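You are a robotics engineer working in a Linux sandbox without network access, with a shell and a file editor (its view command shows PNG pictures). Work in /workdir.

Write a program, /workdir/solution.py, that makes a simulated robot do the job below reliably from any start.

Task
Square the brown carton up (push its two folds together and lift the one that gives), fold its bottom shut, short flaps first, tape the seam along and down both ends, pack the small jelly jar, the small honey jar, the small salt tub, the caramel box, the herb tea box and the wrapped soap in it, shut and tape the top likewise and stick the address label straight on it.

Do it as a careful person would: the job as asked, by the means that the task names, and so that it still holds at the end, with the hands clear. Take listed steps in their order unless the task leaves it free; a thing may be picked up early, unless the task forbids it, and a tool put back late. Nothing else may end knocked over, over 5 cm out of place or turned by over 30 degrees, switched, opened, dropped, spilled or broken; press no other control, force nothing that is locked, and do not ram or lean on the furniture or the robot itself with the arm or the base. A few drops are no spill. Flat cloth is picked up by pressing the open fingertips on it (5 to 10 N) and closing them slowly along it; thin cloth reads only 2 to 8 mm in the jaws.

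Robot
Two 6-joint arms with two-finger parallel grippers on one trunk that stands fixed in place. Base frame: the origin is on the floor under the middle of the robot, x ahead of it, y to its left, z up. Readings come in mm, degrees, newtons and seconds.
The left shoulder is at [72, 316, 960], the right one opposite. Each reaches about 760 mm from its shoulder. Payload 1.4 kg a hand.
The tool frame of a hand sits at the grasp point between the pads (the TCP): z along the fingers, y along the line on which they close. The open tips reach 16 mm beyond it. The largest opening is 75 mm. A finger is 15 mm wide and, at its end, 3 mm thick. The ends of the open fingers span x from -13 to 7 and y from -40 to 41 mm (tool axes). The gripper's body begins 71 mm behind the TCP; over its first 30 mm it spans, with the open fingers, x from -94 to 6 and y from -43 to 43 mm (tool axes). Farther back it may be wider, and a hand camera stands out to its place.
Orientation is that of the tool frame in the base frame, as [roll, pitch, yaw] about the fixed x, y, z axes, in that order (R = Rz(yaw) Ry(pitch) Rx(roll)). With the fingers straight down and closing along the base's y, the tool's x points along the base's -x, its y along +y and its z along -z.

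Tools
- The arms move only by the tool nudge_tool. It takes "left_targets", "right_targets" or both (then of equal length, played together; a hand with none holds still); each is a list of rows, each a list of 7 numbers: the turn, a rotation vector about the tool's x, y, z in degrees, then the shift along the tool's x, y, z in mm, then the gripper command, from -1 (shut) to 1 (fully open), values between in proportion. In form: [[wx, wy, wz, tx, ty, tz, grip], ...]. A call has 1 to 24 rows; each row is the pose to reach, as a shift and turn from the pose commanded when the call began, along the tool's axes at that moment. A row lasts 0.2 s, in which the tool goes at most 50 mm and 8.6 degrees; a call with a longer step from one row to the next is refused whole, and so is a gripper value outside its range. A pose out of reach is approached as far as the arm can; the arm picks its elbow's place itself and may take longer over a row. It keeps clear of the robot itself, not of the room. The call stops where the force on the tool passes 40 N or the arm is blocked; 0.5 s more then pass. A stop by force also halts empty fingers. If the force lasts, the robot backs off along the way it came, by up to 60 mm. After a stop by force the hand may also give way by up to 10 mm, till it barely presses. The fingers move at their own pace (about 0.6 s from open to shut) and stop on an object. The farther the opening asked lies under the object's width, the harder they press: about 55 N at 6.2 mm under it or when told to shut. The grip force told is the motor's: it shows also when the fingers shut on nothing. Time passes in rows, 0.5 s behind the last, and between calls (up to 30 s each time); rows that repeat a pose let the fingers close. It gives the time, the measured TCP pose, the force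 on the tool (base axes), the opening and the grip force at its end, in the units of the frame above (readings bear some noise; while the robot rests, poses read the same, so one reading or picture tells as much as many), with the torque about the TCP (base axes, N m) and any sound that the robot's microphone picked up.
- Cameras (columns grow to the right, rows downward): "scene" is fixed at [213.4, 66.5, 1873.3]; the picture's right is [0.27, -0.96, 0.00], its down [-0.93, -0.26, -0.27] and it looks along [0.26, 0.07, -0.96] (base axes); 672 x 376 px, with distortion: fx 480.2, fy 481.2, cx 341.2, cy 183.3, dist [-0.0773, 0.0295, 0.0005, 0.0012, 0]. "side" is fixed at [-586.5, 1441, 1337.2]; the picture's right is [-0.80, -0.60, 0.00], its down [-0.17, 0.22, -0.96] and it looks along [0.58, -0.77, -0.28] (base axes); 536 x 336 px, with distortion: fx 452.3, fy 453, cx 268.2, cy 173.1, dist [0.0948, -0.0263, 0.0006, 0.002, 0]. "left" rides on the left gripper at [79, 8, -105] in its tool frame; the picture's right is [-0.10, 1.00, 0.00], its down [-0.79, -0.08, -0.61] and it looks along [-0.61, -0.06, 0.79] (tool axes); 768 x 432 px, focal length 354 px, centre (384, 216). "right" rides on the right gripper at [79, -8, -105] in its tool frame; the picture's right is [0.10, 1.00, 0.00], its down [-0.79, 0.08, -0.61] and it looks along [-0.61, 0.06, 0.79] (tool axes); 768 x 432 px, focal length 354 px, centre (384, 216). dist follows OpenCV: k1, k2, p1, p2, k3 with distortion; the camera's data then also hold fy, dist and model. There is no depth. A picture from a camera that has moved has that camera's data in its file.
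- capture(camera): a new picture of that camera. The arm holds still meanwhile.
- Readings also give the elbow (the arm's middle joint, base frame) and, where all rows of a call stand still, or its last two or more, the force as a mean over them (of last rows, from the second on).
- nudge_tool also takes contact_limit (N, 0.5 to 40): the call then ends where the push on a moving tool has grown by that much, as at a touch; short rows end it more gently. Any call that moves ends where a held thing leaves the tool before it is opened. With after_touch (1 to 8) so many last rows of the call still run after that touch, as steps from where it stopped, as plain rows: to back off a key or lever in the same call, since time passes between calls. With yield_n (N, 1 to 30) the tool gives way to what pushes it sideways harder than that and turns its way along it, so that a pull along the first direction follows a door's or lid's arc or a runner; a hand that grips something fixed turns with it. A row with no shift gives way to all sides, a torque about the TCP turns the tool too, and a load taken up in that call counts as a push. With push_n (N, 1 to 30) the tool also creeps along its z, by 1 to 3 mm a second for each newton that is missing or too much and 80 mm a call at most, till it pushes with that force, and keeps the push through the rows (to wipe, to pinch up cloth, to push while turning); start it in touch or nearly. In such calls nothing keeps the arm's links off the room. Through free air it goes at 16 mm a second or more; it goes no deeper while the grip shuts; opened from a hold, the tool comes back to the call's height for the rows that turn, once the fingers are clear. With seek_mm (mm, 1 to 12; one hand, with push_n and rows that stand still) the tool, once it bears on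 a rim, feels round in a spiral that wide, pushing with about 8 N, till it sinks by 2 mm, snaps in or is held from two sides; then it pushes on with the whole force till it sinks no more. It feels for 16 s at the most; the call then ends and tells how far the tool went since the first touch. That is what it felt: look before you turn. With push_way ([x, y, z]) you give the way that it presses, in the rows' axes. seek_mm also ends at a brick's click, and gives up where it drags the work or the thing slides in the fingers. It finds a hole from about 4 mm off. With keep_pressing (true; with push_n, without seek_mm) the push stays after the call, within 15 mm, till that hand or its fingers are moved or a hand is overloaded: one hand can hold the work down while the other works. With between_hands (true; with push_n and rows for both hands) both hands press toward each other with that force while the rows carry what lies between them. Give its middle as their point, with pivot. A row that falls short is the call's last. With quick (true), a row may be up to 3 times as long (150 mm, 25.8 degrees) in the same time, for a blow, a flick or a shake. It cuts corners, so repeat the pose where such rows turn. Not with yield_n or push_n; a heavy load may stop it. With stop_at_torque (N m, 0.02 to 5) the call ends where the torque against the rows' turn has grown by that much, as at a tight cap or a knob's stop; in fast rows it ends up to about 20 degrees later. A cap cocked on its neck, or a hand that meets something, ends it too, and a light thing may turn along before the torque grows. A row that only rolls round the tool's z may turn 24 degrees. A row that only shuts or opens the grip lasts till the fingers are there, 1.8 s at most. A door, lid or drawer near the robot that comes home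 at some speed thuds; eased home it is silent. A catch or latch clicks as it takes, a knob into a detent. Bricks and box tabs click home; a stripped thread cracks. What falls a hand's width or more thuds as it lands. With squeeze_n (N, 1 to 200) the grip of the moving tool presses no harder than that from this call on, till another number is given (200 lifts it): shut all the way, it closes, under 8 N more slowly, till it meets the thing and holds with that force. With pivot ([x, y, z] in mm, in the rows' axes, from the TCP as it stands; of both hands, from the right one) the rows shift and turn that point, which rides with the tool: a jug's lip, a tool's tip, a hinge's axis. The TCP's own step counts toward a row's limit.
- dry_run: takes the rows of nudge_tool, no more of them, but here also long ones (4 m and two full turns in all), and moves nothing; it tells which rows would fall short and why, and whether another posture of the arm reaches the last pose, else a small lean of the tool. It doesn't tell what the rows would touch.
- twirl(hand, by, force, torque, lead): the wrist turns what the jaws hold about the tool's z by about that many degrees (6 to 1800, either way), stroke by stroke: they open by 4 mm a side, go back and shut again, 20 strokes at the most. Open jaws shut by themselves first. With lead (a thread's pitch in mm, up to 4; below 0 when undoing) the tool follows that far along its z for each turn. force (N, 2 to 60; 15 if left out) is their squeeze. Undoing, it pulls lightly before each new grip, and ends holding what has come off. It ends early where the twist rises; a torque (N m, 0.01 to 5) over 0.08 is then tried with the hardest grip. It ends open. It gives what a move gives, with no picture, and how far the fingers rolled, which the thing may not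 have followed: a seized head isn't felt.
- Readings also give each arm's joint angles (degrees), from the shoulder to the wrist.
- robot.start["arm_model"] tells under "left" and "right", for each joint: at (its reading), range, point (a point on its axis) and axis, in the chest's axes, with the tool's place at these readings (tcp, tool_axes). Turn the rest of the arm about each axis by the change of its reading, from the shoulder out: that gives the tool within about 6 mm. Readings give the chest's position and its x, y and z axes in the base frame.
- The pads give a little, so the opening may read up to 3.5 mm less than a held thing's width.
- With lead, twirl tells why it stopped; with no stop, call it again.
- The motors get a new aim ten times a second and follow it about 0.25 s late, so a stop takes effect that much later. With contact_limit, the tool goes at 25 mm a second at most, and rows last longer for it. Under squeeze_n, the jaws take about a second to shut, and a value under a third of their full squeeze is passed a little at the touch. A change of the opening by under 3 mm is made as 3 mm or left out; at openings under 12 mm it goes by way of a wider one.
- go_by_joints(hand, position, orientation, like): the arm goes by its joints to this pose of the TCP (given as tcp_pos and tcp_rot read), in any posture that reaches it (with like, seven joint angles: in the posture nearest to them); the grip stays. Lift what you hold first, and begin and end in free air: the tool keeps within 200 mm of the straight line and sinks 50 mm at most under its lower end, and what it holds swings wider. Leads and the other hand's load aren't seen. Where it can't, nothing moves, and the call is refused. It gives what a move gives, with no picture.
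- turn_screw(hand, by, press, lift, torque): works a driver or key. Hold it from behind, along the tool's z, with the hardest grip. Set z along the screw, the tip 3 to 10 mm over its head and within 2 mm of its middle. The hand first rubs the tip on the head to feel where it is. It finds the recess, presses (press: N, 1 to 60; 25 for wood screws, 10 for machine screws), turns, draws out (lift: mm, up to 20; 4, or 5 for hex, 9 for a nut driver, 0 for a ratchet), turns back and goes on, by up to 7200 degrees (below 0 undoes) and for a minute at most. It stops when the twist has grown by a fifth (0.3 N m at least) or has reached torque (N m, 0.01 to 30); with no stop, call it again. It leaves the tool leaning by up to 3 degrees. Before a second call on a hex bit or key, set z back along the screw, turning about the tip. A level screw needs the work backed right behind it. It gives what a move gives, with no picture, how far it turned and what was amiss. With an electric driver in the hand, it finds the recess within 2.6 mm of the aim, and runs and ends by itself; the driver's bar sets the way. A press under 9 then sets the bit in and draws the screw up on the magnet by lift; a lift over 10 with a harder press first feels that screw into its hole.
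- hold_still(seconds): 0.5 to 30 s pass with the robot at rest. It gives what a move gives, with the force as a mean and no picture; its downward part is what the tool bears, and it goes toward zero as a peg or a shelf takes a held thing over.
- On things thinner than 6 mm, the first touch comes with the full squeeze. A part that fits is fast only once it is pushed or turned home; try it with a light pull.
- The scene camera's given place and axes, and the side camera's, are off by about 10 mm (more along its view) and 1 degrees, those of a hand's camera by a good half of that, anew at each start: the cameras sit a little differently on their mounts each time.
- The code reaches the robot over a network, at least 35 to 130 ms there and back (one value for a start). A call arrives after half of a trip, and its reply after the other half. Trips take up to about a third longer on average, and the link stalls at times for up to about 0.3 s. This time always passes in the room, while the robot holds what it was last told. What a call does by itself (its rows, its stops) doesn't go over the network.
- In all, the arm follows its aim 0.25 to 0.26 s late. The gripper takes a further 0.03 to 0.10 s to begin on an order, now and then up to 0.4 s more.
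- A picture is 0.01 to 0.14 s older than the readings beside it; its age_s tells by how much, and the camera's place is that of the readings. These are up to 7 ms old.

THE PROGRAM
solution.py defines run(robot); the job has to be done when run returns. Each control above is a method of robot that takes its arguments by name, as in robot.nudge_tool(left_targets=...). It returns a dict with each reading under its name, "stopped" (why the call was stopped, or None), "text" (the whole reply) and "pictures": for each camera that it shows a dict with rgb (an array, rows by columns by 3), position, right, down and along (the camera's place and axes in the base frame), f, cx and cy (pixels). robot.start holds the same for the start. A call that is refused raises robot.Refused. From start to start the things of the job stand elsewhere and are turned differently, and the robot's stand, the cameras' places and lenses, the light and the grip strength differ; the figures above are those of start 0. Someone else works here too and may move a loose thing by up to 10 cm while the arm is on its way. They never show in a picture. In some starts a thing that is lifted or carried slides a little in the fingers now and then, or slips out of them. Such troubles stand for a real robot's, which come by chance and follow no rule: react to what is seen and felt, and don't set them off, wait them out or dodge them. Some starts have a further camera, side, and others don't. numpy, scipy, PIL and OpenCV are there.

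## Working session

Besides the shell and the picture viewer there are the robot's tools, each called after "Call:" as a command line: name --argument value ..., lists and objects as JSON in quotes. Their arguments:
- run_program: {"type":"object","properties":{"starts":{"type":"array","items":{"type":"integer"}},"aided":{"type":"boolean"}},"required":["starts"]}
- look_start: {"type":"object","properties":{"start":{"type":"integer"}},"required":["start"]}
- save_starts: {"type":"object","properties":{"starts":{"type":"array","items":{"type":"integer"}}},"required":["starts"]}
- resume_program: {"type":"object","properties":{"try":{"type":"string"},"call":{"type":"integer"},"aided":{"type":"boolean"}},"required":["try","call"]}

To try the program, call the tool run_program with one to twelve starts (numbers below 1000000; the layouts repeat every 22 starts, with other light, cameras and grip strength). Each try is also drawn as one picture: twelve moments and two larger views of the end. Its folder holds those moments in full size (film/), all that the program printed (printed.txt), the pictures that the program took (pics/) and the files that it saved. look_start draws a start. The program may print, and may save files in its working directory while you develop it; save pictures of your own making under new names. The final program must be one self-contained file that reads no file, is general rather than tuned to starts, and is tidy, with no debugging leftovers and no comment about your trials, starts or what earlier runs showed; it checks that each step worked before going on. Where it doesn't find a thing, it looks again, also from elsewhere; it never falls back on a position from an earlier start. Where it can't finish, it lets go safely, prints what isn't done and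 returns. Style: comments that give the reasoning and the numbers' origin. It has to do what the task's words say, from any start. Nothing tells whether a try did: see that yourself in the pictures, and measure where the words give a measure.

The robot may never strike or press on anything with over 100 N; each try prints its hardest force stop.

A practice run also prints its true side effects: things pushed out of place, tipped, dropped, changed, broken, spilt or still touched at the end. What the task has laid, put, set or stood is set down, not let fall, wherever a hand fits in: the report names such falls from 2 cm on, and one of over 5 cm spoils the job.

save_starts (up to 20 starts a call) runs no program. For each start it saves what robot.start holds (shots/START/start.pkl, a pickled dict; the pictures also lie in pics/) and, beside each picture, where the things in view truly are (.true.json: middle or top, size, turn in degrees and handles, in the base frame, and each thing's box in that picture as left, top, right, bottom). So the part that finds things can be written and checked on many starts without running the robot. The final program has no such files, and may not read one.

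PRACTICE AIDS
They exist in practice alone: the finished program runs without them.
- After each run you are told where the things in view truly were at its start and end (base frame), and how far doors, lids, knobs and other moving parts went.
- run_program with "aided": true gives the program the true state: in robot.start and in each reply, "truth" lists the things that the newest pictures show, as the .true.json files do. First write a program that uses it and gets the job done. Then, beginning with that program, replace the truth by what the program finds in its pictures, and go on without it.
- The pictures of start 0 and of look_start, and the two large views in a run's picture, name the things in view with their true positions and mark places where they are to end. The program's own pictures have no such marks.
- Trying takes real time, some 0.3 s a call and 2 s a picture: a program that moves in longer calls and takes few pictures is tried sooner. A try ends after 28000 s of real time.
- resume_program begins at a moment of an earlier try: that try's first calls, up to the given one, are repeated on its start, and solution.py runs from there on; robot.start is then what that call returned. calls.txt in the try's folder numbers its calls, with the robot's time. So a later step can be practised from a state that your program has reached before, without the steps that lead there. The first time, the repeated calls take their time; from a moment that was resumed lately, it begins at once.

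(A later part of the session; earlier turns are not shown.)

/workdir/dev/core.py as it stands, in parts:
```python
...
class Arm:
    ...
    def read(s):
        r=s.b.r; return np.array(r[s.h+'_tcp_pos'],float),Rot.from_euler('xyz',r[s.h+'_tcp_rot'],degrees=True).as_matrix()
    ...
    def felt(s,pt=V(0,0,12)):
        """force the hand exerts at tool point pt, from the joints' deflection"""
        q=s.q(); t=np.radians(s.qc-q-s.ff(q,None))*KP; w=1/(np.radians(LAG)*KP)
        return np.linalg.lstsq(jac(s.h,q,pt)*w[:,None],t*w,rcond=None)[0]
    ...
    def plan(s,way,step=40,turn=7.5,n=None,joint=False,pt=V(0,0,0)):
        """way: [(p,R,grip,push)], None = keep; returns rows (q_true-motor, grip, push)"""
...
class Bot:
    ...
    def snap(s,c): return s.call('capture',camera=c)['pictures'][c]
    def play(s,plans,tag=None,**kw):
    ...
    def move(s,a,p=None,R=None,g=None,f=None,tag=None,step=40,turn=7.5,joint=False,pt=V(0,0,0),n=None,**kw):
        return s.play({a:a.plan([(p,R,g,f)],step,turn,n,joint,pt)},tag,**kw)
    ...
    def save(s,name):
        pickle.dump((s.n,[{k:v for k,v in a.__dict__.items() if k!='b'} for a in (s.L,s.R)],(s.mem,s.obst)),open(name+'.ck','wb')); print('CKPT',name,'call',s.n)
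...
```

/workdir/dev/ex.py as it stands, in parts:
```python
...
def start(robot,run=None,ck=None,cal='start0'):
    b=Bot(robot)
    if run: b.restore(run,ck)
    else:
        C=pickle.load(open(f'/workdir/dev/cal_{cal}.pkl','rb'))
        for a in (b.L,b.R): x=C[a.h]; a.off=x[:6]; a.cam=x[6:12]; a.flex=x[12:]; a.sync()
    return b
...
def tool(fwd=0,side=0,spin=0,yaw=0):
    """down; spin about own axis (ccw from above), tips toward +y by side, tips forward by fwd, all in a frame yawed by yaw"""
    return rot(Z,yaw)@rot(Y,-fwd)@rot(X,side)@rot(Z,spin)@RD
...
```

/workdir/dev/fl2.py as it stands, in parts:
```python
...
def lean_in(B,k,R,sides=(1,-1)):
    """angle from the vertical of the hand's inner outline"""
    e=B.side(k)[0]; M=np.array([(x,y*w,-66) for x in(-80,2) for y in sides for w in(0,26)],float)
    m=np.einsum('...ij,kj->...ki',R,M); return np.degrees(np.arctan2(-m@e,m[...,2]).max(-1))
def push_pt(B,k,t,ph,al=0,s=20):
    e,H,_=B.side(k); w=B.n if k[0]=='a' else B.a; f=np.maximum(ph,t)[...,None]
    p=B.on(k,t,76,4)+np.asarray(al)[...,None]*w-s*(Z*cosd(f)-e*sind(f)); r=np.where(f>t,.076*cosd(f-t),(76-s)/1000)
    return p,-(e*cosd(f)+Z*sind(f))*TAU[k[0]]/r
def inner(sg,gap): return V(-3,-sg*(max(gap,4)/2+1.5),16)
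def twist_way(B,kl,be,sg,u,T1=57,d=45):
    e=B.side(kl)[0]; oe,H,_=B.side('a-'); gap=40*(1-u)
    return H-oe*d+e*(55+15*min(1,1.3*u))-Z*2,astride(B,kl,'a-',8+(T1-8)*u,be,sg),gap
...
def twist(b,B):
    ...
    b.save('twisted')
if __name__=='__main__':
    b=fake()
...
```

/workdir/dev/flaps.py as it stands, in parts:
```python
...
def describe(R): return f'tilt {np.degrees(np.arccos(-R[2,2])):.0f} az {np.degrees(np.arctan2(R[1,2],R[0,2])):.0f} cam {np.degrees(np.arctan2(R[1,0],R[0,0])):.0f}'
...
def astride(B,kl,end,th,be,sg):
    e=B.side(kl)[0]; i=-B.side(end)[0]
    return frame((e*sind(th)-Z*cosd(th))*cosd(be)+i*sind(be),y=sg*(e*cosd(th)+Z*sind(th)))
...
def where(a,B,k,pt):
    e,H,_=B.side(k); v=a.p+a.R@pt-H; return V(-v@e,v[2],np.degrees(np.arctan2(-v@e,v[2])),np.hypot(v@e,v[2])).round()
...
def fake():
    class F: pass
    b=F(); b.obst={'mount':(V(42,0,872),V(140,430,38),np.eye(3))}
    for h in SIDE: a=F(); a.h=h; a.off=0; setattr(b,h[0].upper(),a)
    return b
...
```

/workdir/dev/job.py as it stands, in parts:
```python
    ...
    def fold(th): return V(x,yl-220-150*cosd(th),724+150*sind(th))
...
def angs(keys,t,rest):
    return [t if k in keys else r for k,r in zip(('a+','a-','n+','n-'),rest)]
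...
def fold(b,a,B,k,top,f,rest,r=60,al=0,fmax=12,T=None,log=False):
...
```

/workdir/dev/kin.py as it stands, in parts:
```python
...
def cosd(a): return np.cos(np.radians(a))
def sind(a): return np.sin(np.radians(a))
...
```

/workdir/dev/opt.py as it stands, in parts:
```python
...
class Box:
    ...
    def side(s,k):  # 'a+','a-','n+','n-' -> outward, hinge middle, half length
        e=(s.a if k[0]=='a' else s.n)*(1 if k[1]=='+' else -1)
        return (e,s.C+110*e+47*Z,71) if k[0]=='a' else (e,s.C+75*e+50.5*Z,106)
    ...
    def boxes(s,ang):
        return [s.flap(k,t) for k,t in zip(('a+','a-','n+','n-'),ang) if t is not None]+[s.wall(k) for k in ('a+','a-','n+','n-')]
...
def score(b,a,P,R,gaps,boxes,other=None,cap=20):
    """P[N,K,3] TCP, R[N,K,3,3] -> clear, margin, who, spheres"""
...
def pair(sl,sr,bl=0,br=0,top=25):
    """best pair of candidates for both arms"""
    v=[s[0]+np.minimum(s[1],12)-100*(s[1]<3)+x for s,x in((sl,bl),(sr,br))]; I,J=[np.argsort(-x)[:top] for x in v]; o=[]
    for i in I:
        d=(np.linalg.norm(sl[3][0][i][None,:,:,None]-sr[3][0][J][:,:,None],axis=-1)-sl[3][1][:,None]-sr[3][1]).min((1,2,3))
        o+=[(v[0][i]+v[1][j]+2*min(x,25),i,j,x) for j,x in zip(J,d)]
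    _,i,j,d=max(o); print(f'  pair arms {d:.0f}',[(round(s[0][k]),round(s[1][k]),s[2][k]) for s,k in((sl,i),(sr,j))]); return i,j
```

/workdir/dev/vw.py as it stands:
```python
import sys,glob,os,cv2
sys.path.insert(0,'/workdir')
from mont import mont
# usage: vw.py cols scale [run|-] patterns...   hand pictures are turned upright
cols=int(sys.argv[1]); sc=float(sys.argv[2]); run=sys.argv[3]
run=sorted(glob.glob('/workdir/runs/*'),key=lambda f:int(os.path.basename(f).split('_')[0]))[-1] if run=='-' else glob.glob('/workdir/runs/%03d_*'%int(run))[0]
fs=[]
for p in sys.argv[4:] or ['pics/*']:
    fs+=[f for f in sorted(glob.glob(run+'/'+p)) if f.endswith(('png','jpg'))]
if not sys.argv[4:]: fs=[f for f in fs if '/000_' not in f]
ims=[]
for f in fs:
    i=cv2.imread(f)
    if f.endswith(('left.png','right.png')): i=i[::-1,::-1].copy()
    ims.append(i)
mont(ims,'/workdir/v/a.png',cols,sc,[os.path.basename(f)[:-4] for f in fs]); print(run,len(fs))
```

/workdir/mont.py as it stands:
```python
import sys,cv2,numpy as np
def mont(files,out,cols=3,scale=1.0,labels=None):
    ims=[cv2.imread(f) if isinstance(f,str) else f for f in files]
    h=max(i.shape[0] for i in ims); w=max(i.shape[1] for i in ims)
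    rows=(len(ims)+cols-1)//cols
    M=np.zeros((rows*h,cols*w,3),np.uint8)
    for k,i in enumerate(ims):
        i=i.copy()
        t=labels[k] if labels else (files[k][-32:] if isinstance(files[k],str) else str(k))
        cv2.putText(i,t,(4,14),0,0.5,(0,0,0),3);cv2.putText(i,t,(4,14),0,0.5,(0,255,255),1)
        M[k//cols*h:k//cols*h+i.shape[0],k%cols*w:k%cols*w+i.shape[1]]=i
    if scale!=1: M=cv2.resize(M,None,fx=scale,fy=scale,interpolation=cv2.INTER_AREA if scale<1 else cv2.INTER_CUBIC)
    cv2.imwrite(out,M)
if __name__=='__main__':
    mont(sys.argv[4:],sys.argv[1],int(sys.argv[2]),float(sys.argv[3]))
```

Call:
resume_program --try "runs/031_start17" --call 72 --aided true

```text
start 17: the program ran to its end; ended at 139 s after 19 calls; force stops 0; side effects: parcel left bottom is still touched; parcel right bottom is still touched; picture: runs/041_start17/film.png
truly, at the start (base frame, mm): brown carton middle [485.0, 75.0, 722.0], turned -90.0 degrees; small jelly jar middle [433.0, 266.0, 751.0], turned -35.0 degrees; brown carton inside top [440.0, 75.0, 798.0], turned -90.0 degrees; small honey jar middle [507.0, 452.0, 751.0], turned -70.0 degrees; small salt tub middle [341.0, 399.0, 750.0], turned 109.0 degrees; caramel box middle [333.0, -496.0, 750.0], turned 93.0 degrees; herb tea box middle [327.0, -334.0, 752.0], turned -88.0 degrees; wrapped soap middle [347.0, -421.0, 737.0], turned 63.0 degrees; address label middle [555.0, 335.0, 795.0], turned -90.0 degrees; brown carton back bottom flap middle [396.0, -75.0, 731.0], turned to 0.0 degrees (shut 90.0, open 0.0); brown carton left bottom flap middle [400.0, 110.0, 728.0], turned to 0.0 degrees (shut 90.0, open 0.0); brown carton front bottom flap middle [396.0, 75.0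, 722.0], turned to 0.0 degrees (shut 90.0, open 0.0); brown carton back wall middle [485.0, -75.0, 731.0], turned to 178.0 degrees (shut 90.0, open 0.0); brown carton left wall middle [485.0, 110.0, 728.0], turned to 2.0 degrees (shut 90.0, open 0.0); label feeder middle [581.0, 335.0, 757.0], turned -90.0 degrees; brown carton back top flap middle [574.0, -75.0, 731.0], turned to 0.0 degrees (shut 90.0, open 0.0)
truly, at the end (base frame, mm): brown carton middle [386.0, 71.0, 846.0], turned -138.0 degrees; small jelly jar middle [335.0, 551.0, 751.0], turned -34.0 degrees; brown carton inside top [437.0, 14.0, 891.0], turned -138.0 degrees; small honey jar middle [507.0, 452.0, 751.0], turned -70.0 degrees; small salt tub middle [341.0, 399.0, 750.0], turned 109.0 degrees; caramel box middle [333.0, -496.0, 750.0], turned 93.0 degrees; herb tea box middle [327.0, -334.0, 752.0], turned -88.0 degrees; wrapped soap middle [347.0, -421.0, 737.0], turned 63.0 degrees; address label middle [555.0, 335.0, 795.0], turned -90.0 degrees; brown carton left bottom flap middle [513.0, 76.0, 919.0], turned to 47.6 degrees (shut 90.0, open 0.0); brown carton right bottom flap middle [378.0, -31.0, 923.0], turned to 39.4 degrees (shut 90.0, open 0.0); brown carton right wall middle [364.0, -51.0, 846.0], turned to 100.3 degrees (shut 90.0, open 0.0); brown carton left wall middle [530.0, 99.0, 846.0], turned to 100.3 degrees (shut 90.0, open 0.0); brown carton front bottom flap middle [384.0, 74.0, 935.0], turned to -5.8 degrees (shut 90.0, open 0.0); brown carton back bottom flap middle [511.0, -28.0, 935.0], turned to -8.4 degrees (shut 90.0, open 0.0); brown carton back wall middle [507.0, -23.0, 846.0], turned to 79.7 degrees (shut 90.0, open 0.0)
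truly, parts that move: brown carton back bottom flap turns from 90 (shut) to 0 (open) degrees: 0 at the start, -17.4 to 0 on the way, -8.4 at the end; brown carton left bottom flap turns from 90 (shut) to 0 (open) degrees: 0 at the start, 0 to 47.6 on the way, 47.6 at the end; brown carton front bottom flap turns from 90 (shut) to 0 (open) degrees: 0 at the start, -5.8 to 1 on the way, -5.8 at the end; brown carton back wall turns from 90 (shut) to 0 (open) degrees: 178 at the start, 70.3 to 178 on the way, 79.7 at the end; brown carton left wall turns from 90 (shut) to 0 (open) degrees: 2 at the start, 2 to 109.7 on the way, 100.3 at the end; brown carton back top flap turns from 90 (shut) to 0 (open) degrees: 0 at the start, 0 to 0 on the way, 0 at the end; brown carton right bottom flap turns from 90 (shut) to 0 (open) degrees: -1.2 at the start, -1.2 to 39.4 on the way, 39.4 at the end; brown carton right wall turns from 90 (shut) to 0 (open) degrees: 89.5 at the start, 89.5 to 109.7 on the way, 100.3 at the end
     box [439.   9. 846.] 35.0 89.5
  pair arms 28 [(10, 14, '4/2/f3'), (-2, 38, '4/3/root')]
   short n- (50, -1) tilt 30 az 0 cam 131 20 47.0
   (array([17., 45., 20., 48.]), array([-3.6, -2.3,  1.1])) (array([22., 43., 27., 48.]), array([ 2.7,  2.3, -1.2]))
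      c [385, 71, 846] yaw -141.0 tilt 90; cin [433, 11, 891] yaw -141.0 tilt None; bb=-3 fb=0 lb=34 rb=13 bw=82 lw=98 rw=98
   (array([22., 41., 28., 46.]), array([-5.6, -4.6, -2.8])) (array([16., -2., 98., 17.]), array([ 4.1,  4.4, -2.7]))
      c [383, 73, 846] yaw -141.0 tilt 90; cin [431, 14, 891] yaw -141.0 tilt None; bb=-7 fb=-0 lb=41 rb=6 bw=79 lw=101 rw=101
   (array([12., 35., 19., 37.]), array([ -2. ,  -5. , -10.5])) (array([ 31.,  -7., 102.,  31.]), array([  9.6,  11.4, -19. ]))
      c [385, 72, 846] yaw -141.0 tilt 90; cin [433, 12, 891] yaw -141.0 tilt None; bb=-17 fb=-0 lb=45 rb=5 bw=70 lw=110 rw=110
CKPT short call 83
#85 twist r p[ 397 -110 882] err[-20 -12 -20] 6deg felt[ 2.3 0.8 -3.8] gap 39.9
      c [391, 67, 846] yaw -138.0 tilt 90; cin [442, 10, 891] yaw -138.0 tilt None; bb=-13 fb=-0 lb=46 rb=2 bw=75 lw=105 rw=105
#87 twist r p[ 413 -106 898] err[ -1 -13 -6] 3deg felt[-3.1 1 -0.9] gap 19.8
      c [389, 69, 846] yaw -138.0 tilt 90; cin [440, 11, 891] yaw -138.0 tilt None; bb=-13 fb=-2 lb=46 rb=18 bw=75 lw=105 rw=105
#89 twist r p[414 -97 901] err[ 2 -7 3] 5deg felt[-4.4 0.9 -3.1] gap 0.0
      c [386, 71, 846] yaw -138.0 tilt 90; cin [437, 14, 891] yaw -138.0 tilt None; bb=-8 fb=-6 lb=48 rb=39 bw=80 lw=100 rw=100
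CKPT twisted call 90
```

```bash
cd /workdir; python3 dev/vw.py 3 0.8 41 'pics/*scene.png' 'pics/*right.png'
```

```text
/workdir/runs/041_start17 10
```

View /workdir/v/a.png

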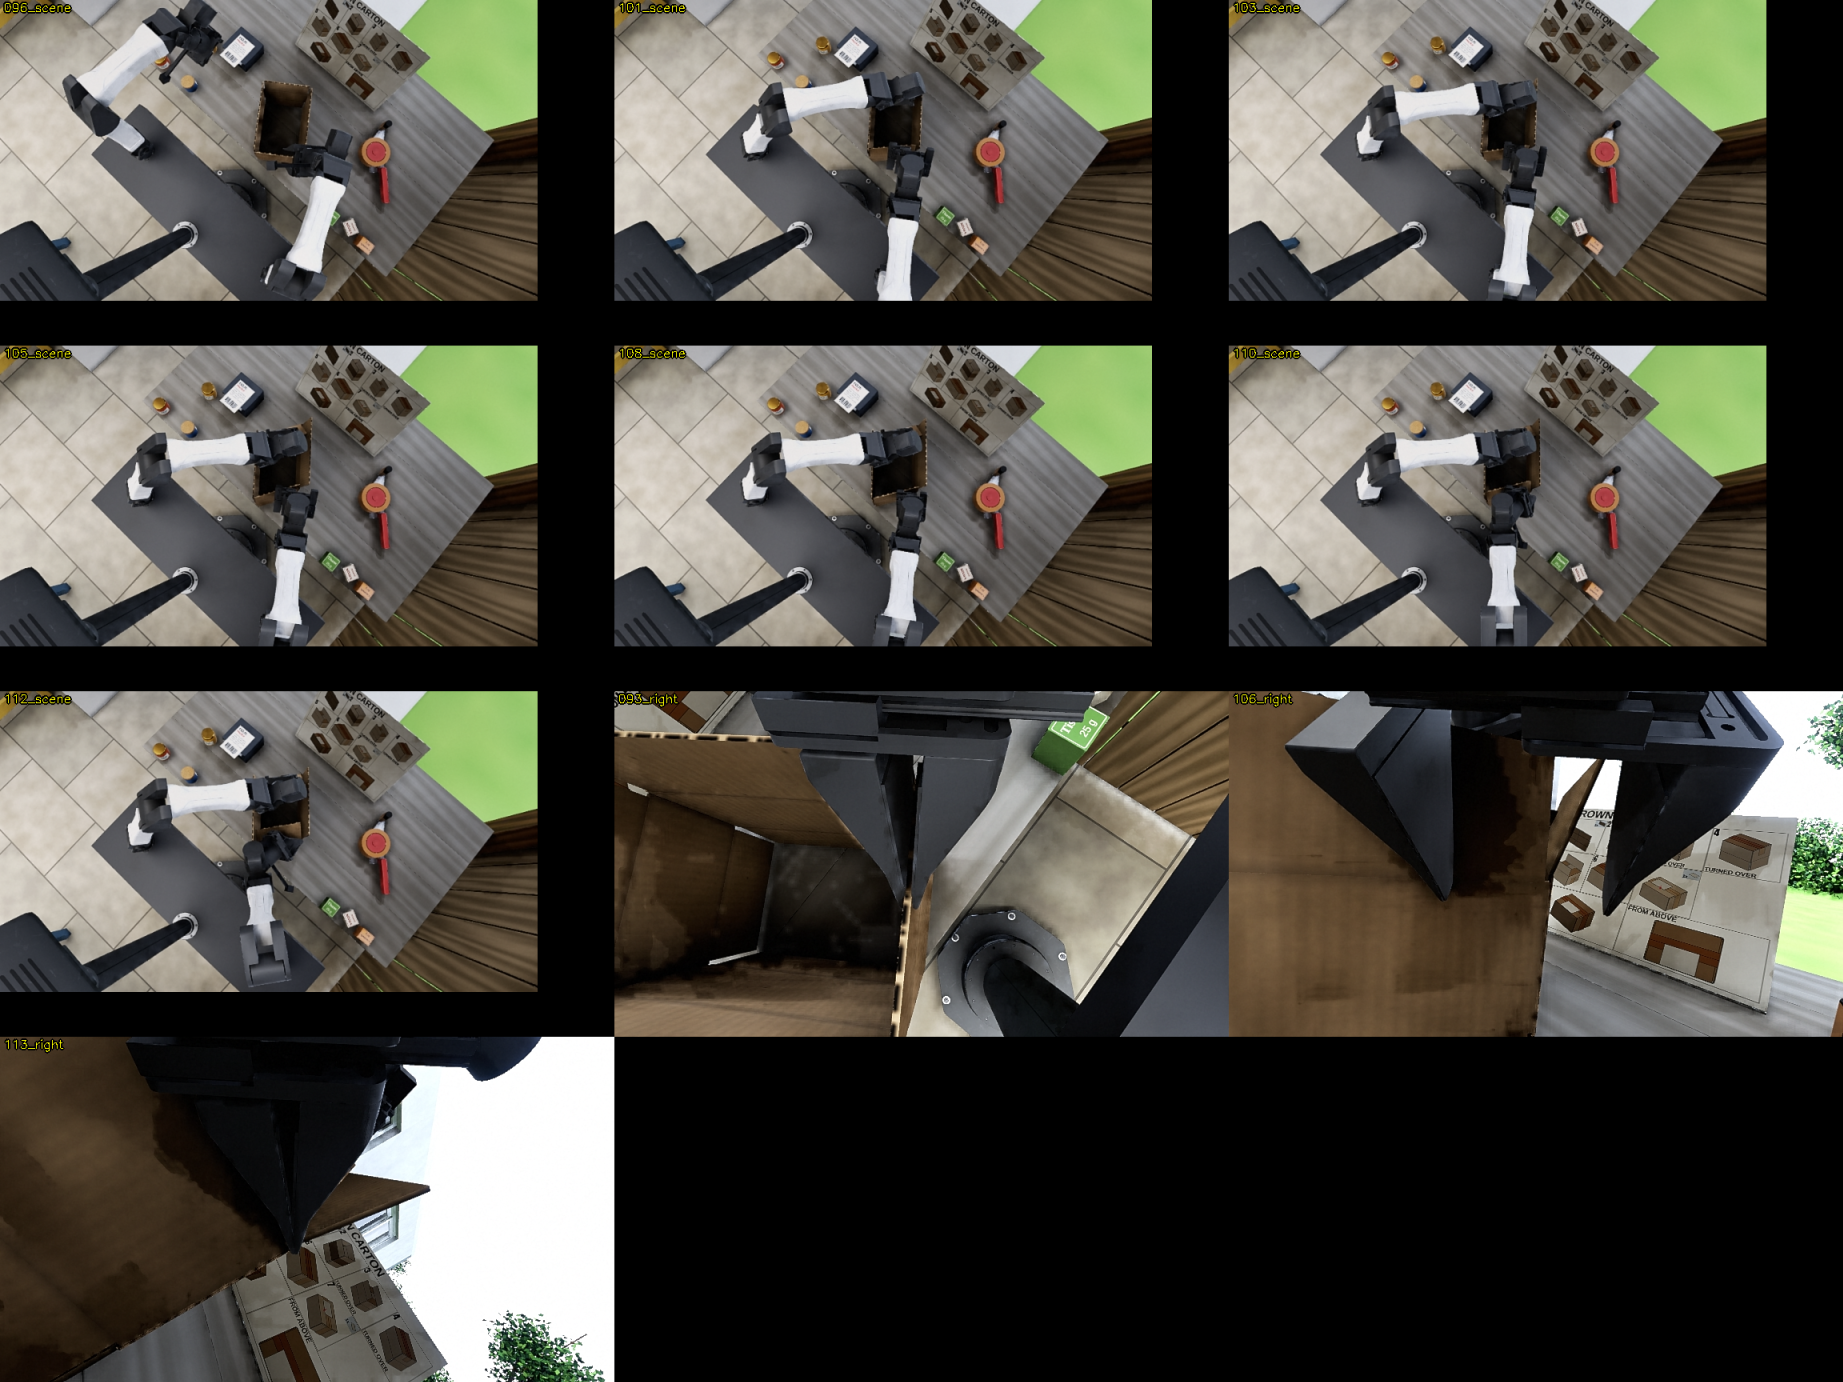

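```bash
cd /workdir
cat > dev/fl3.py <<'E'
from fl2 import *
def be_of(t,be): return 15+(be-15)*np.clip((t-20)/50,0,1)
def near_way(B,kl,be,sg,t,al):
    R0=astride(B,kl,'a-',0,be_of(t,be),sg); p,f=push_pt(B,'a-',t,lean_in(B,'a-',R0,(-sg,)),al,22); return p,R0,f
def plan_short(b,B,kl='n-',top=94):
    e=B.side(kl)[0]; al=14*(e@B.n); C=[(be,sg) for be in(30,40,50) for sg in(1,-1)]; P=[];Rs=[]; ts=(0,0,50,top)
    for be,sg in C:
        W=[near_way(B,kl,be,sg,t,al) for t in ts]; p,R1,g=twist_way(B,kl,be,sg,1)
        P.append([w[0]+Z*35*(i==0)-w[1]@inner(sg,75) for i,w in enumerate(W)]+[p-R1@inner(sg,0)]); Rs.append([w[1] for w in W]+[R1])
    SR=score(b,b.R,np.array(P),np.array(Rs),[75]*4+[4],[B.boxes(angs((kl,'a-'),None,(top,0,0,0))) for t in ts+(top,)])
    als=(-30,-15,0); C2=np.repeat(ALL,3,0); a2=np.tile(als,len(ALL)); ph=lean_in(B,'a+',C2)
    P2=np.stack([push_pt(B,'a+',t,ph,a2)[0]+Z*35*(i==0)-C2@TIP for i,t in enumerate(ts)]+[B.on('a+',88,32,2)+a2[:,None]*B.n-C2@TIP],1)
    m=(vik('left',P2[:,0],C2)[1]>3)&(ph>25)&(ph<65); C2,a2,ph,P2=C2[m],a2[m],ph[m],P2[m]
    SL=score(b,b.L,P2,np.repeat(C2[:,None],5,1),[0]*5,[B.boxes(angs((kl,),t,(None,u,0,0))) for t,u in zip((0,0,0,0,57),ts+(top,))])
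    SL=SL[:3]+((SL[3][0][:,[4]*5],SL[3][1]),)
    j,i=pair(SL,SR,.15*np.minimum(ph,45)-.1*abs(a2),-.2*np.array(C)[:,0],top=150); print('   short',kl,C[i],describe(C2[j]),a2[j],ph[j].round()); return C[i],al,C2[j],a2[j]
def far_flap(b,B,kl='n-',top=94):
    L,R=b.L,b.R; (be,sg),ar,T,al=plan_short(b,B,kl,top); b.mem['tw']=kl,be,sg,T,al; b.mem['ar']=ar; ph=lean_in(B,'a+',T); hz=V(1,1,0)
    P=lambda t:push_pt(B,'a+',t,ph,al)
    b.move(L,P(0)[0]+Z*35+B.a*8,T,-1,0*X,pt=TIP,joint=True,tag='')
    for ts in((0,10,20,30),(40,50,60),(72,84,top)):
        b.play({L:L.plan([(P(t)[0],None,None,P(t)[1]*min(1,.3+t/15)) for t in ts],pt=TIP,n=1),R:R.plan([(None,None,None,-P(t)[1]*hz*.6) for t in ts],n=1)},tag='')
        print('  ',where(L,B,'a+',TIP),L.felt(TIP)); st(b)
    b.play({L:L.plan([(B.on('a+',88,32,2,al),None,None,-Z*8)],pt=TIP,n=3),R:R.plan([(None,None,0,0*X)],n=3)},tag=''); print('  ',where(L,B,'a+',TIP),L.felt(TIP)); st(b)
    b.save('far')
def near_flap(b,B,top=94):
    L,R=b.L,b.R; kl,be,sg,T,al=b.mem['tw']; ar=b.mem['ar']; pt=inner(sg,75); W=lambda t:near_way(B,kl,be,sg,t,ar)
    b.move(R,R.aim[0]+V(10,0,40),tool(15)@tool().T@R.aim[1],tag='')
    b.move(R,W(0)[0]+Z*35-B.a*14,W(0)[1],1,pt=pt,joint=True,tag='')
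    b.move(R,W(0)[0]-B.a*12,pt=pt,n=2,tag='')
    for ts in((0,10,20,30),(40,50,60),(72,84,top)):
        b.play({R:R.plan([(W(t)[0],W(t)[1],None,W(t)[2]*min(1,.3+t/15)) for t in ts],pt=pt,n=1)},tag='')
        print('  ',where(R,B,'a-',pt),R.felt(pt)); st(b)
    b.save('short')
if __name__=='__main__':
    b=fake()
    for C,A in((V(428,0,847),33),(V(430,0,847),15),(V(490,0,847),30),(V(490,-60,847),15),(V(490,0,777),30)):
        print(C,A); B=Box(C,A)
        for kl in('n-',): plan_short(b,B,kl)
E
cd dev; python3 fl3.py; cd ..; cat > solution.py <<'E'
import sys; sys.path.insert(0,'/workdir/dev')
from fl3 import *
def run(robot):
    b=start(robot,'031_start17','sq'); L,R=b.L,b.R
    b.move(L,V(400,300,1020),tool(20),joint=True,tag=''); B=box(b)
    far_flap(b,B); B=box(b); near_flap(b,B); b.snap('right'); twist(b,B); b.snap('right')
E
```

```text
[428.   0. 847.] 33
  pair arms 40 [(7, 38, '4/2/f3'), (1, 21, '4/3/plate')]
   short n- (40, -1) tilt 40 az -22 cam 129 0 48.0
[430.   0. 847.] 15
  pair arms 31 [(8, 26, '4/2/f3'), (1, 20, '4/3/plate')]
   short n- (40, -1) tilt 40 az -45 cam 98 0 48.0
[490.   0. 847.] 30
  pair arms 41 [(6, 25, '4/2/f3'), (1, 17, '4/3/plate')]
   short n- (40, -1) tilt 50 az -45 cam 112 -15 47.0
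[490. -60. 847.] 15
  pair arms 28 [(0, 11, '3/1/m6'), (-2, 20, '4/3/root')]
   short n- (50, -1) tilt 50 az -45 cam 78 0 60.0
[490.   0. 777.] 30
  pair arms 37 [(6, 28, '4/2/f3'), (1, 34, '4/3/plate')]
   short n- (40, -1) tilt 40 az -22 cam 129 0 49.0
```

Call:
resume_program --try "runs/031_start17" --call 72 --aided true

```text
start 17: the program ran to its end; ended at 146 s after 29 calls; force stops 0; side effects: parcel front bottom is still touched; parcel right bottom is still touched; picture: runs/042_start17/film.png
truly, at the start (base frame, mm): brown carton middle [485.0, 75.0, 722.0], turned -90.0 degrees; small jelly jar middle [433.0, 266.0, 751.0], turned -35.0 degrees; brown carton inside top [440.0, 75.0, 798.0], turned -90.0 degrees; small honey jar middle [507.0, 452.0, 751.0], turned -70.0 degrees; small salt tub middle [341.0, 399.0, 750.0], turned 109.0 degrees; caramel box middle [333.0, -496.0, 750.0], turned 93.0 degrees; herb tea box middle [327.0, -334.0, 752.0], turned -88.0 degrees; wrapped soap middle [347.0, -421.0, 737.0], turned 63.0 degrees; address label middle [555.0, 335.0, 795.0], turned -90.0 degrees; brown carton back bottom flap middle [396.0, -75.0, 731.0], turned to 0.0 degrees (shut 90.0, open 0.0); brown carton left bottom flap middle [400.0, 110.0, 728.0], turned to 0.0 degrees (shut 90.0, open 0.0); brown carton front bottom flap middle [396.0, 75.0, 722.0], turned to 0.0 degrees (shut 90.0, open 0.0); brown carton back wall middle [485.0, -75.0, 731.0], turned to 178.0 degrees (shut 90.0, open 0.0); brown carton left wall middle [485.0, 110.0, 728.0], turned to 2.0 degrees (shut 90.0, open 0.0); label feeder middle [581.0, 335.0, 757.0], turned -90.0 degrees; brown carton back top flap middle [574.0,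 -75.0, 731.0], turned to 0.0 degrees (shut 90.0, open 0.0)
truly, at the end (base frame, mm): brown carton middle [427.0, 102.0, 846.0], turned -143.0 degrees; small jelly jar middle [335.0, 551.0, 751.0], turned -34.0 degrees; small honey jar middle [507.0, 452.0, 751.0], turned -70.0 degrees; small salt tub middle [341.0, 399.0, 750.0], turned 109.0 degrees; caramel box middle [333.0, -496.0, 750.0], turned 93.0 degrees; herb tea box middle [327.0, -334.0, 752.0], turned -88.0 degrees; wrapped soap middle [347.0, -421.0, 737.0], turned 63.0 degrees; address label middle [555.0, 335.0, 795.0], turned -90.0 degrees; brown carton right wall middle [386.0, -27.0, 846.0], turned to 90.6 degrees (shut 90.0, open 0.0); brown carton front bottom flap middle [428.0, 101.0, 935.0], turned to 1.1 degrees (shut 90.0, open 0.0); brown carton right bottom flap middle [387.0, -25.0, 931.0], turned to 2.5 degrees (shut 90.0, open 0.0); brown carton left bottom flap middle [535.0, 86.0, 905.0], turned to 72.5 degrees (shut 90.0, open 0.0); brown carton back wall middle [522.0, -19.0, 846.0], turned to 89.4 degrees (shut 90.0, open 0.0); brown carton left wall middle [564.0, 109.0, 846.0], turned to 90.6 degrees (shut 90.0, open 0.0); brown carton back bottom flap middle [522.0, -20.0, 935.0], turned to -0.8 degrees (shut 90.0, open 0.0); brown carton front top flap middle [428.0, 101.0, 758.0], turned to 0.9 degrees (shut 90.0, open 0.0)
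truly, parts that move: brown carton back bottom flap turns from 90 (shut) to 0 (open) degrees: 0 at the start, -1 to 0 on the way, -0.8 at the end; brown carton left bottom flap turns from 90 (shut) to 0 (open) degrees: 0 at the start, 0 to 123.4 on the way, 72.5 at the end; brown carton front bottom flap turns from 90 (shut) to 0 (open) degrees: 0 at the start, 0 to 1.1 on the way, 1.1 at the end; brown carton back wall turns from 90 (shut) to 0 (open) degrees: 178 at the start, 87.8 to 178 on the way, 89.4 at the end; brown carton left wall turns from 90 (shut) to 0 (open) degrees: 2 at the start, 2 to 92.2 on the way, 90.6 at the end; brown carton back top flap turns from 90 (shut) to 0 (open) degrees: 0 at the start, 0 to 0 on the way, 0 at the end; brown carton right bottom flap turns from 90 (shut) to 0 (open) degrees: -1.2 at the start, -1.2 to 3.6 on the way, 2.5 at the end; brown carton right wall turns from 90 (shut) to 0 (open) degrees: 89.5 at the start, 89.5 to 92.2 on the way, 90.6 at the end
     box [428.   2. 849.] 33.0 89.5
  pair arms 40 [(7, 38, '4/2/f3'), (1, 16, '4/3/plate')]
   short n- (40, -1) tilt 40 az -22 cam 129 0 48.0
   [23. 46. 26. 51.] [-2.7 -0.8 -0. ]
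      c [385, 65, 848] yaw -146.0 tilt 91; cin [428, 1, 892] yaw -146.0 tilt None; bb=-1 fb=1 lb=35 rb=-1 bw=90 lw=90 rw=90
   [38. 32. 49. 50.] [-3.6 -2.1 -2.5]
      c [384, 65, 848] yaw -146.0 tilt 91; cin [427, 1, 892] yaw -146.0 tilt None; bb=-1 fb=1 lb=59 rb=-1 bw=90 lw=90 rw=90
   [47. -1. 92. 47.] [-0.3 -1.1 -5.4]
      c [383, 65, 848] yaw -146.0 tilt 91; cin [427, 2, 892] yaw -146.0 tilt None; bb=-1 fb=1 lb=104 rb=-1 bw=90 lw=90 rw=90
   [ 46. -22. 115.  51.] [ 0.1  1.  -5.1]
      c [382, 65, 846] yaw -145.0 tilt 90; cin [426, 2, 891] yaw -145.0 tilt None; bb=-1 fb=1 lb=123 rb=-1 bw=88 lw=92 rw=92
CKPT far call 83
     box [427.   5. 846.] 35.0 92.2
   [41. 52. 38. 66.] [ 0.8  0.2 -0.4]
      c [415, 93, 846] yaw -143.0 tilt 90; cin [461, 31, 891] yaw -143.0 tilt None; bb=-1 fb=1 lb=74 rb=2 bw=89 lw=91 rw=91
   [47. 21. 66. 51.] [-0.1 -0.5  1.3]
      c [421, 97, 846] yaw -143.0 tilt 90; cin [467, 36, 891] yaw -143.0 tilt None; bb=-1 fb=1 lb=72 rb=1 bw=89 lw=91 rw=91
   [ 33. -22. 124.  39.] [ 0.3  0.2 -2.2]
      c [421, 97, 846] yaw -143.0 tilt 90; cin [467, 36, 891] yaw -143.0 tilt None; bb=-1 fb=1 lb=72 rb=4 bw=89 lw=91 rw=91
CKPT short call 93
#95 twist r p[ 388 -112 881] err[-19 -11 -23] 6deg felt[ 0.2 -0.5 0.8] gap 40.3
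      c [421, 97, 846] yaw -143.0 tilt 90; bb=-1 fb=1 lb=72 rb=2 ft=1 bw=89 lw=91 rw=91
#97 twist r p[ 385 -107 881] err[-18 -11 -25] 6deg felt[0.7 0.2 0.3] gap 20.5
      c [421, 97, 846] yaw -143.0 tilt 90; bb=-1 fb=1 lb=72 rb=3 ft=1 bw=89 lw=91 rw=91
#99 twist r p[389 -96 878] err[-11 -5 -22] 5deg felt[ 0.7 0.2 -0.3] gap 0.0
      c [427, 102, 846] yaw -143.0 tilt 90; bb=-1 fb=1 lb=72 rb=2 ft=1 bw=89 lw=91 rw=91
CKPT twisted call 100
```

```bash
cd /workdir
python3 - <<'E'
s=open('/workdir/dev/fl3.py').read()
a=s.index("    b.play({L:L.plan([(B.on('a+',88,32,2,al)"); e=s.index("if __name__")
s=s[:a]+'''    b.play({L:L.plan([(P(60)[0]+Z*5,None,None,0*X),(hook(B,ph,al)[0]+Z*25,)],pt=TIP,n=2),R:R.plan([(None,None,0,0*X)],n=3)},tag='')
    b.save('far')
def hook(B,ph,al,F=3.0):
    e,H,_=B.side('a+'); return H+3*e+Z*2+al*B.n-20*(Z*cosd(ph)-e*sind(ph)),-(e+Z*np.tan(np.radians(ph)))*F
def near_flap(b,B,top=94):
    L,R=b.L,b.R; kl,be,sg,T,al=b.mem['tw']; ar=b.mem['ar']; pt=inner(sg,75); W=lambda t:near_way(B,kl,be,sg,t,ar); ph=lean_in(B,'a+',T)
    b.move(R,R.aim[0]+V(10,0,40),tool(15)@tool().T@R.aim[1],tag='')
    b.move(R,W(0)[0]+Z*35-B.a*18,W(0)[1],1,pt=pt,joint=True,tag='')
    p,f=hook(B,ph,al)
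    b.play({R:R.plan([(W(0)[0]-B.a*12,)],pt=pt,n=2),L:L.plan([(p,None,None,f*.2)],pt=TIP,n=2)},tag='')
    for ts in((0,10,20,30),(40,50,60),(72,84,top)):
        b.play({R:R.plan([(W(t)[0],W(t)[1],None,W(t)[2]*min(1,.3+t/15)) for t in ts],pt=pt,n=1),
                L:L.plan([(None,None,None,f*min(1,.3+t/15)*np.clip((90-t)/40,0,1)) for t in ts],pt=TIP,n=1)},tag='')
        print('  ',where(R,B,'a-',pt),R.felt(pt),where(L,B,'a+',TIP),L.felt(TIP)); st(b)
    b.play({L:L.plan([(p+Z*30,None,None,0*X),(B.on('a+',55,58,10,al),),(B.on('a+',92,55,2,al),None,None,-Z*3)],pt=TIP,n=2)},tag='')
    print('  ',where(L,B,'a+',TIP),L.felt(TIP)); st(b)
    b.save('short')
'''+s[e:]
open('/workdir/dev/fl3.py','w').write(s)
E
```

```text
(no output)
```

Call:
resume_program --try "runs/031_start17" --call 72 --aided true

```text
start 17: the program ran to its end; ended at 148 s after 30 calls; force stops 0; side effects: none; picture: runs/043_start17/film.png
truly, at the start (base frame, mm): brown carton middle [485.0, 75.0, 722.0], turned -90.0 degrees; small jelly jar middle [433.0, 266.0, 751.0], turned -35.0 degrees; brown carton inside top [440.0, 75.0, 798.0], turned -90.0 degrees; small honey jar middle [507.0, 452.0, 751.0], turned -70.0 degrees; small salt tub middle [341.0, 399.0, 750.0], turned 109.0 degrees; caramel box middle [333.0, -496.0, 750.0], turned 93.0 degrees; herb tea box middle [327.0, -334.0, 752.0], turned -88.0 degrees; wrapped soap middle [347.0, -421.0, 737.0], turned 63.0 degrees; address label middle [555.0, 335.0, 795.0], turned -90.0 degrees; brown carton back bottom flap middle [396.0, -75.0, 731.0], turned to 0.0 degrees (shut 90.0, open 0.0); brown carton left bottom flap middle [400.0, 110.0, 728.0], turned to 0.0 degrees (shut 90.0, open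 0.0); brown carton front bottom flap middle [396.0, 75.0, 722.0], turned to 0.0 degrees (shut 90.0, open 0.0); brown carton back wall middle [485.0, -75.0, 731.0], turned to 178.0 degrees (shut 90.0, open 0.0); brown carton left wall middle [485.0, 110.0, 728.0], turned to 2.0 degrees (shut 90.0, open 0.0); label feeder middle [581.0, 335.0, 757.0], turned -90.0 degrees; brown carton back top flap middle [574.0, -75.0, 731.0], turned to 0.0 degrees (shut 90.0, open 0.0)
truly, at the end (base frame, mm): brown carton middle [425.0, 111.0, 846.0], turned -144.0 degrees; small jelly jar middle [335.0, 551.0, 751.0], turned -34.0 degrees; small honey jar middle [507.0, 452.0, 751.0], turned -70.0 degrees; small salt tub middle [341.0, 399.0, 750.0], turned 109.0 degrees; caramel box middle [333.0, -496.0, 750.0], turned 93.0 degrees; herb tea box middle [327.0, -334.0, 752.0], turned -88.0 degrees; wrapped soap middle [347.0, -421.0, 737.0], turned 63.0 degrees; address label middle [555.0, 335.0, 795.0], turned -90.0 degrees; brown carton right wall middle [377.0, -19.0, 846.0], turned to 87.4 degrees (shut 90.0, open 0.0); brown carton front bottom flap middle [425.0, 110.0, 935.0], turned to 0.9 degrees (shut 90.0, open 0.0); brown carton right bottom flap middle [381.0, -16.0, 931.0], turned to 7.2 degrees (shut 90.0, open 0.0); brown carton back wall middle [510.0, -17.0, 846.0], turned to 92.6 degrees (shut 90.0, open 0.0); brown carton left bottom flap middle [533.0, 96.0, 916.0], turned to 53.1 degrees (shut 90.0, open 0.0); brown carton back bottom flap middle [509.0, -17.0, 935.0], turned to 0.9 degrees (shut 90.0, open 0.0); brown carton left wall middle [558.0, 112.0, 846.0], turned to 87.4 degrees (shut 90.0, open 0.0); brown carton right top flap middle [377.0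, -19.0, 762.0], turned to 0.0 degrees (shut 90.0, open 0.0)
truly, parts that move: brown carton back bottom flap turns from 90 (shut) to 0 (open) degrees: 0 at the start, -1.7 to 0.9 on the way, 0.9 at the end; brown carton left bottom flap turns from 90 (shut) to 0 (open) degrees: 0 at the start, 0 to 105.6 on the way, 53.1 at the end; brown carton front bottom flap turns from 90 (shut) to 0 (open) degrees: 0 at the start, 0 to 1 on the way, 0.9 at the end; brown carton back wall turns from 90 (shut) to 0 (open) degrees: 178 at the start, 86.6 to 178 on the way, 92.6 at the end; brown carton left wall turns from 90 (shut) to 0 (open) degrees: 2 at the start, 2 to 94 on the way, 87.4 at the end; brown carton back top flap turns from 90 (shut) to 0 (open) degrees: 0 at the start, 0 to 0 on the way, 0 at the end; brown carton right bottom flap turns from 90 (shut) to 0 (open) degrees: -1.2 at the start, -1.2 to 20.2 on the way, 7.2 at the end; brown carton right wall turns from 90 (shut) to 0 (open) degrees: 89.5 at the start, 87.4 to 94 on the way, 87.4 at the end
     box [428.   2. 849.] 33.0 89.5
  pair arms 40 [(7, 38, '4/2/f3'), (1, 16, '4/3/plate')]
   short n- (40, -1) tilt 40 az -22 cam 129 0 48.0
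   [23. 46. 26. 52.] [-2.9 -0.6  0.1]
      c [385, 65, 849] yaw -146.0 tilt 91; cin [428, 1, 892] yaw -146.0 tilt None; bb=-1 fb=1 lb=36 rb=-1 bw=90 lw=90 rw=90
   [37. 33. 48. 50.] [-3.8 -2.1 -2.8]
      c [384, 65, 848] yaw -146.0 tilt 91; cin [428, 1, 892] yaw -146.0 tilt None; bb=-1 fb=1 lb=58 rb=-1 bw=90 lw=90 rw=90
   [48. -2. 93. 48.] [ 0.2 -1.3 -5.8]
      c [383, 66, 848] yaw -146.0 tilt 91; cin [427, 2, 892] yaw -146.0 tilt None; bb=-1 fb=1 lb=106 rb=-1 bw=91 lw=89 rw=89
CKPT far call 82
     box [429.   5. 846.] 35.0 92.4
   [18. 44. 23. 48.] [ 3.1  1.9 -0.5] [ -16.   -8. -118.   18.] [-1.  -1.3 -5.4]
      c [384, 65, 847] yaw -144.0 tilt 90; cin [429, 3, 891] yaw -144.0 tilt None; bb=-1 lb=53 rb=20 lt=-0 bw=88 lw=92 rw=92
   [14.  8. 59. 16.] [ 4.3  3.  -1.3] [ -24.   -8. -108.   25.] [-1.3 -1.8 -4.3]
      c [387, 67, 846] yaw -142.0 tilt 90; cin [434, 7, 891] yaw -142.0 tilt None; bb=-1 lb=53 rb=15 lt=-0 bw=87 lw=93 rw=93
   [ 27.  -6. 103.  27.] [  5.3   6.  -13.7] [-39.  -4. -96.  40.] [-1.6 -2.1 -1.5]
      c [398, 79, 846] yaw -142.0 tilt 90; cin [445, 19, 891] yaw -142.0 tilt None; bb=-2 lb=55 rb=10 lt=-0 rt=0 lw=94 rw=94
   [ 59. -17. 106.  62.] [ 1.  -0.7 -1.9]
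      c [412, 94, 846] yaw -141.0 tilt 90; cin [460, 34, 891] yaw -141.0 tilt None; bb=-2 fb=1 lb=53 rb=9 bw=92 lw=88 rw=88
CKPT short call 94
#96 twist r p[ 389 -112 880] err[-19 -12 -24] 6deg felt[ 0.1 -0.6 1.1] gap 40.3
      c [415, 97, 846] yaw -142.0 tilt 90; bb=1 fb=1 lb=53 rb=7 ft=1 bw=93 lw=87 rw=87
#98 twist r p[ 388 -103 882] err[-17 -8 -23] 6deg felt[ 0.9 -0.1 -0.1] gap 20.5
      c [419, 105, 846] yaw -143.0 tilt 90; bb=1 fb=1 lb=53 rb=7 ft=1 bw=92 lw=88 rw=88
#100 twist r p[392 -94 876] err[-10 -3 -23] 6deg felt[-0.8 0.2 1.5] gap 0.0
      c [425, 111, 846] yaw -144.0 tilt 90; bb=1 fb=1 lb=53 rb=7 rt=0 bw=93 lw=87 rw=87
CKPT twisted call 101
```

```bash
cd /workdir
python3 - <<'E'
s=open('/workdir/dev/fl3.py').read()
a=s.index("    for ts in((0,10,20,30),(40,50,60),(72,84,top)):\n        b.play({R:R.plan([(W(t)"); e=s.index("    b.play({L:L.plan([(p+Z*30")
s=s[:a]+'''    H=B.side('a-')[1]+ar*B.n
    def go(steps):
        b.play({R:R.plan([(H+B.a*d+Z*h,astride(B,kl,'a-',0,t,sg),None,B.a*fh-Z*fv) for d,h,t,fh,fv,k in steps],pt=pt,n=1),
                L:L.plan([(None,None,None,f*k) for d,h,t,fh,fv,k in steps],pt=TIP,n=1)},tag='')
        print('  ',where(R,B,'a-',pt),R.felt(pt),where(L,B,'a+',TIP),L.felt(TIP)); st(b)
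    go([(0,56,15,2,0,.6),(12,55,15,3.5,0,1),(24,53,15,3.5,.5,1),(34,50,15,3.5,1,1),(42,46,15,3.3,1.5,1)])
    go([(48,36,19,3,2.5,.9),(52,24,24,2.5,3.3,.7),(54,12,30,1.7,4,.5),(52,2,35,.8,4.5,.3),(48,-3,be,0,4.5,.2)])
'''+s[e:]
open('/workdir/dev/fl3.py','w').write(s)
E
cat > solution.py <<'E'
import sys; sys.path.insert(0,'/workdir/dev')
from fl3 import *
def run(robot):
    b=start(robot,'043_start17','far'); L,R=b.L,b.R
    B=box(b); near_flap(b,B); b.snap('right'); twist(b,B); b.snap('right')
E
```

```text
(no output)
```

Call:
resume_program --try "runs/043_start17" --call 82 --aided true

```text
start 17: the program ran to its end; ended at 147 s after 18 calls; force stops 0; side effects: parcel back is still touched; parcel left bottom is still touched; parcel back bottom is still touched; parcel right bottom is still touched; picture: runs/044_start17/film.png
truly, at the start (base frame, mm): brown carton middle [485.0, 75.0, 722.0], turned -90.0 degrees; small jelly jar middle [433.0, 266.0, 751.0], turned -35.0 degrees; brown carton inside top [440.0, 75.0, 798.0], turned -90.0 degrees; small honey jar middle [507.0, 452.0, 751.0], turned -70.0 degrees; small salt tub middle [341.0, 399.0, 750.0], turned 109.0 degrees; caramel box middle [333.0, -496.0, 750.0], turned 93.0 degrees; herb tea box middle [327.0, -334.0, 752.0], turned -88.0 degrees; wrapped soap middle [347.0, -421.0, 737.0], turned 63.0 degrees; address label middle [555.0, 335.0, 795.0], turned -90.0 degrees; brown carton back bottom flap middle [396.0, -75.0, 731.0], turned to 0.0 degrees (shut 90.0, open 0.0); brown carton left bottom flap middle [400.0, 110.0, 728.0], turned to 0.0 degrees (shut 90.0, open 0.0); brown carton front bottom flap middle [396.0, 75.0, 722.0], turned to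 0.0 degrees (shut 90.0, open 0.0); brown carton back wall middle [485.0, -75.0, 731.0], turned to 178.0 degrees (shut 90.0, open 0.0); brown carton left wall middle [485.0, 110.0, 728.0], turned to 2.0 degrees (shut 90.0, open 0.0); label feeder middle [581.0, 335.0, 757.0], turned -90.0 degrees; brown carton back top flap middle [574.0, -75.0, 731.0], turned to 0.0 degrees (shut 90.0, open 0.0)
truly, at the end (base frame, mm): brown carton middle [381.0, 69.0, 846.0], turned -146.0 degrees; small jelly jar middle [335.0, 551.0, 751.0], turned -34.0 degrees; brown carton inside top [424.0, 5.0, 891.0], turned -146.0 degrees; small honey jar middle [507.0, 452.0, 751.0], turned -70.0 degrees; small salt tub middle [341.0, 399.0, 750.0], turned 109.0 degrees; caramel box middle [333.0, -496.0, 750.0], turned 93.0 degrees; herb tea box middle [327.0, -334.0, 752.0], turned -88.0 degrees; wrapped soap middle [347.0, -421.0, 737.0], turned 63.0 degrees; address label middle [555.0, 335.0, 795.0], turned -90.0 degrees; brown carton left bottom flap middle [489.0, 48.0, 884.0], turned to 103.6 degrees (shut 90.0, open 0.0); brown carton right bottom flap middle [365.0, -33.0, 892.0], turned to 91.6 degrees (shut 90.0, open 0.0); brown carton left wall middle [519.0, 70.0, 846.0], turned to 92.4 degrees (shut 90.0, open 0.0); brown carton back bottom flap middle [454.0, -28.0, 917.0], turned to 57.9 degrees (shut 90.0, open 0.0); brown carton right wall middle [334.0, -56.0, 846.0], turned to 92.4 degrees (shut 90.0, open 0.0); brown carton front bottom flap middle [380.0, 69.0, 935.0], turned to -0.9 degrees (shut 90.0, open 0.0); brown carton back wall middle [472.0, -55.0, 846.0], turned to 87.6 degrees (shut 90.0, open 0.0)
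truly, parts that move: brown carton back bottom flap turns from 90 (shut) to 0 (open) degrees: 0 at the start, -1 to 57.9 on the way, 57.9 at the end; brown carton left bottom flap turns from 90 (shut) to 0 (open) degrees: 0 at the start, 0 to 105.6 on the way, 103.6 at the end; brown carton front bottom flap turns from 90 (shut) to 0 (open) degrees: 0 at the start, -0.9 to 1 on the way, -0.9 at the end; brown carton back wall turns from 90 (shut) to 0 (open) degrees: 178 at the start, 87.6 to 178 on the way, 87.6 at the end; brown carton left wall turns from 90 (shut) to 0 (open) degrees: 2 at the start, 2 to 92.4 on the way, 92.4 at the end; brown carton back top flap turns from 90 (shut) to 0 (open) degrees: 0 at the start, 0 to 0 on the way, 0 at the end; brown carton right bottom flap turns from 90 (shut) to 0 (open) degrees: -1.2 at the start, -1.2 to 97.9 on the way, 91.6 at the end; brown carton right wall turns from 90 (shut) to 0 (open) degrees: 89.5 at the start, 89.4 to 92.4 on the way, 92.4 at the end
     box [429.   5. 846.] 35.0 92.4
   [39. 48. 39. 61.] [ 2.9  2.  -2.7] [ -18.   -8. -114.   20.] [-1.  -1.8 -5.6]
      c [386, 66, 848] yaw -144.0 tilt 90; cin [431, 4, 893] yaw -144.0 tilt None; bb=-0 lb=54 rb=35 lt=-0 bw=88 lw=92 rw=92
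   [57.  7. 83. 58.] [-0.8 -0.4 -4.1] [ -20.   -8. -112.   22.] [ 0.1 -0.4 -2.7]
      c [385, 65, 846] yaw -144.0 tilt 90; cin [431, 3, 891] yaw -144.0 tilt None; bb=-0 lb=54 rb=86 lt=-0 bw=88 lw=92 rw=92
   [46.  6. 83. 46.] [ 0.6 -1.6 -5. ]
      c [379, 64, 846] yaw -142.0 tilt 90; cin [427, 4, 891] yaw -142.0 tilt None; bb=-0 fb=-1 lb=99 rb=90 bw=89 lw=91 rw=91
CKPT short call 92
#94 twist r p[410 -99 905] err[2 2 1] 1deg felt[-0.9 -1.4 -3.2] gap 40.3
      c [378, 66, 846] yaw -143.0 tilt 90; cin [424, 5, 891] yaw -143.0 tilt None; bb=1 fb=-1 lb=99 rb=98 bw=89 lw=91 rw=91
#96 twist r p[406 -99 908] err[ 2 -3 2] 1deg felt[-1  0.4 -3.9] gap 20.1
      c [376, 70, 846] yaw -145.0 tilt 90; cin [421, 8, 891] yaw -145.0 tilt None; bb=19 fb=-1 lb=102 rb=91 bw=88 lw=92 rw=92
#98 twist r p[402 -92 902] err[ 0 -1 2] 1deg felt[-0.9 0.5 -3.4] gap 3.6
      c [381, 69, 846] yaw -146.0 tilt 90; cin [424, 5, 891] yaw -146.0 tilt None; bb=58 fb=-1 lb=104 rb=92 bw=88 lw=92 rw=92
CKPT twisted call 99
```

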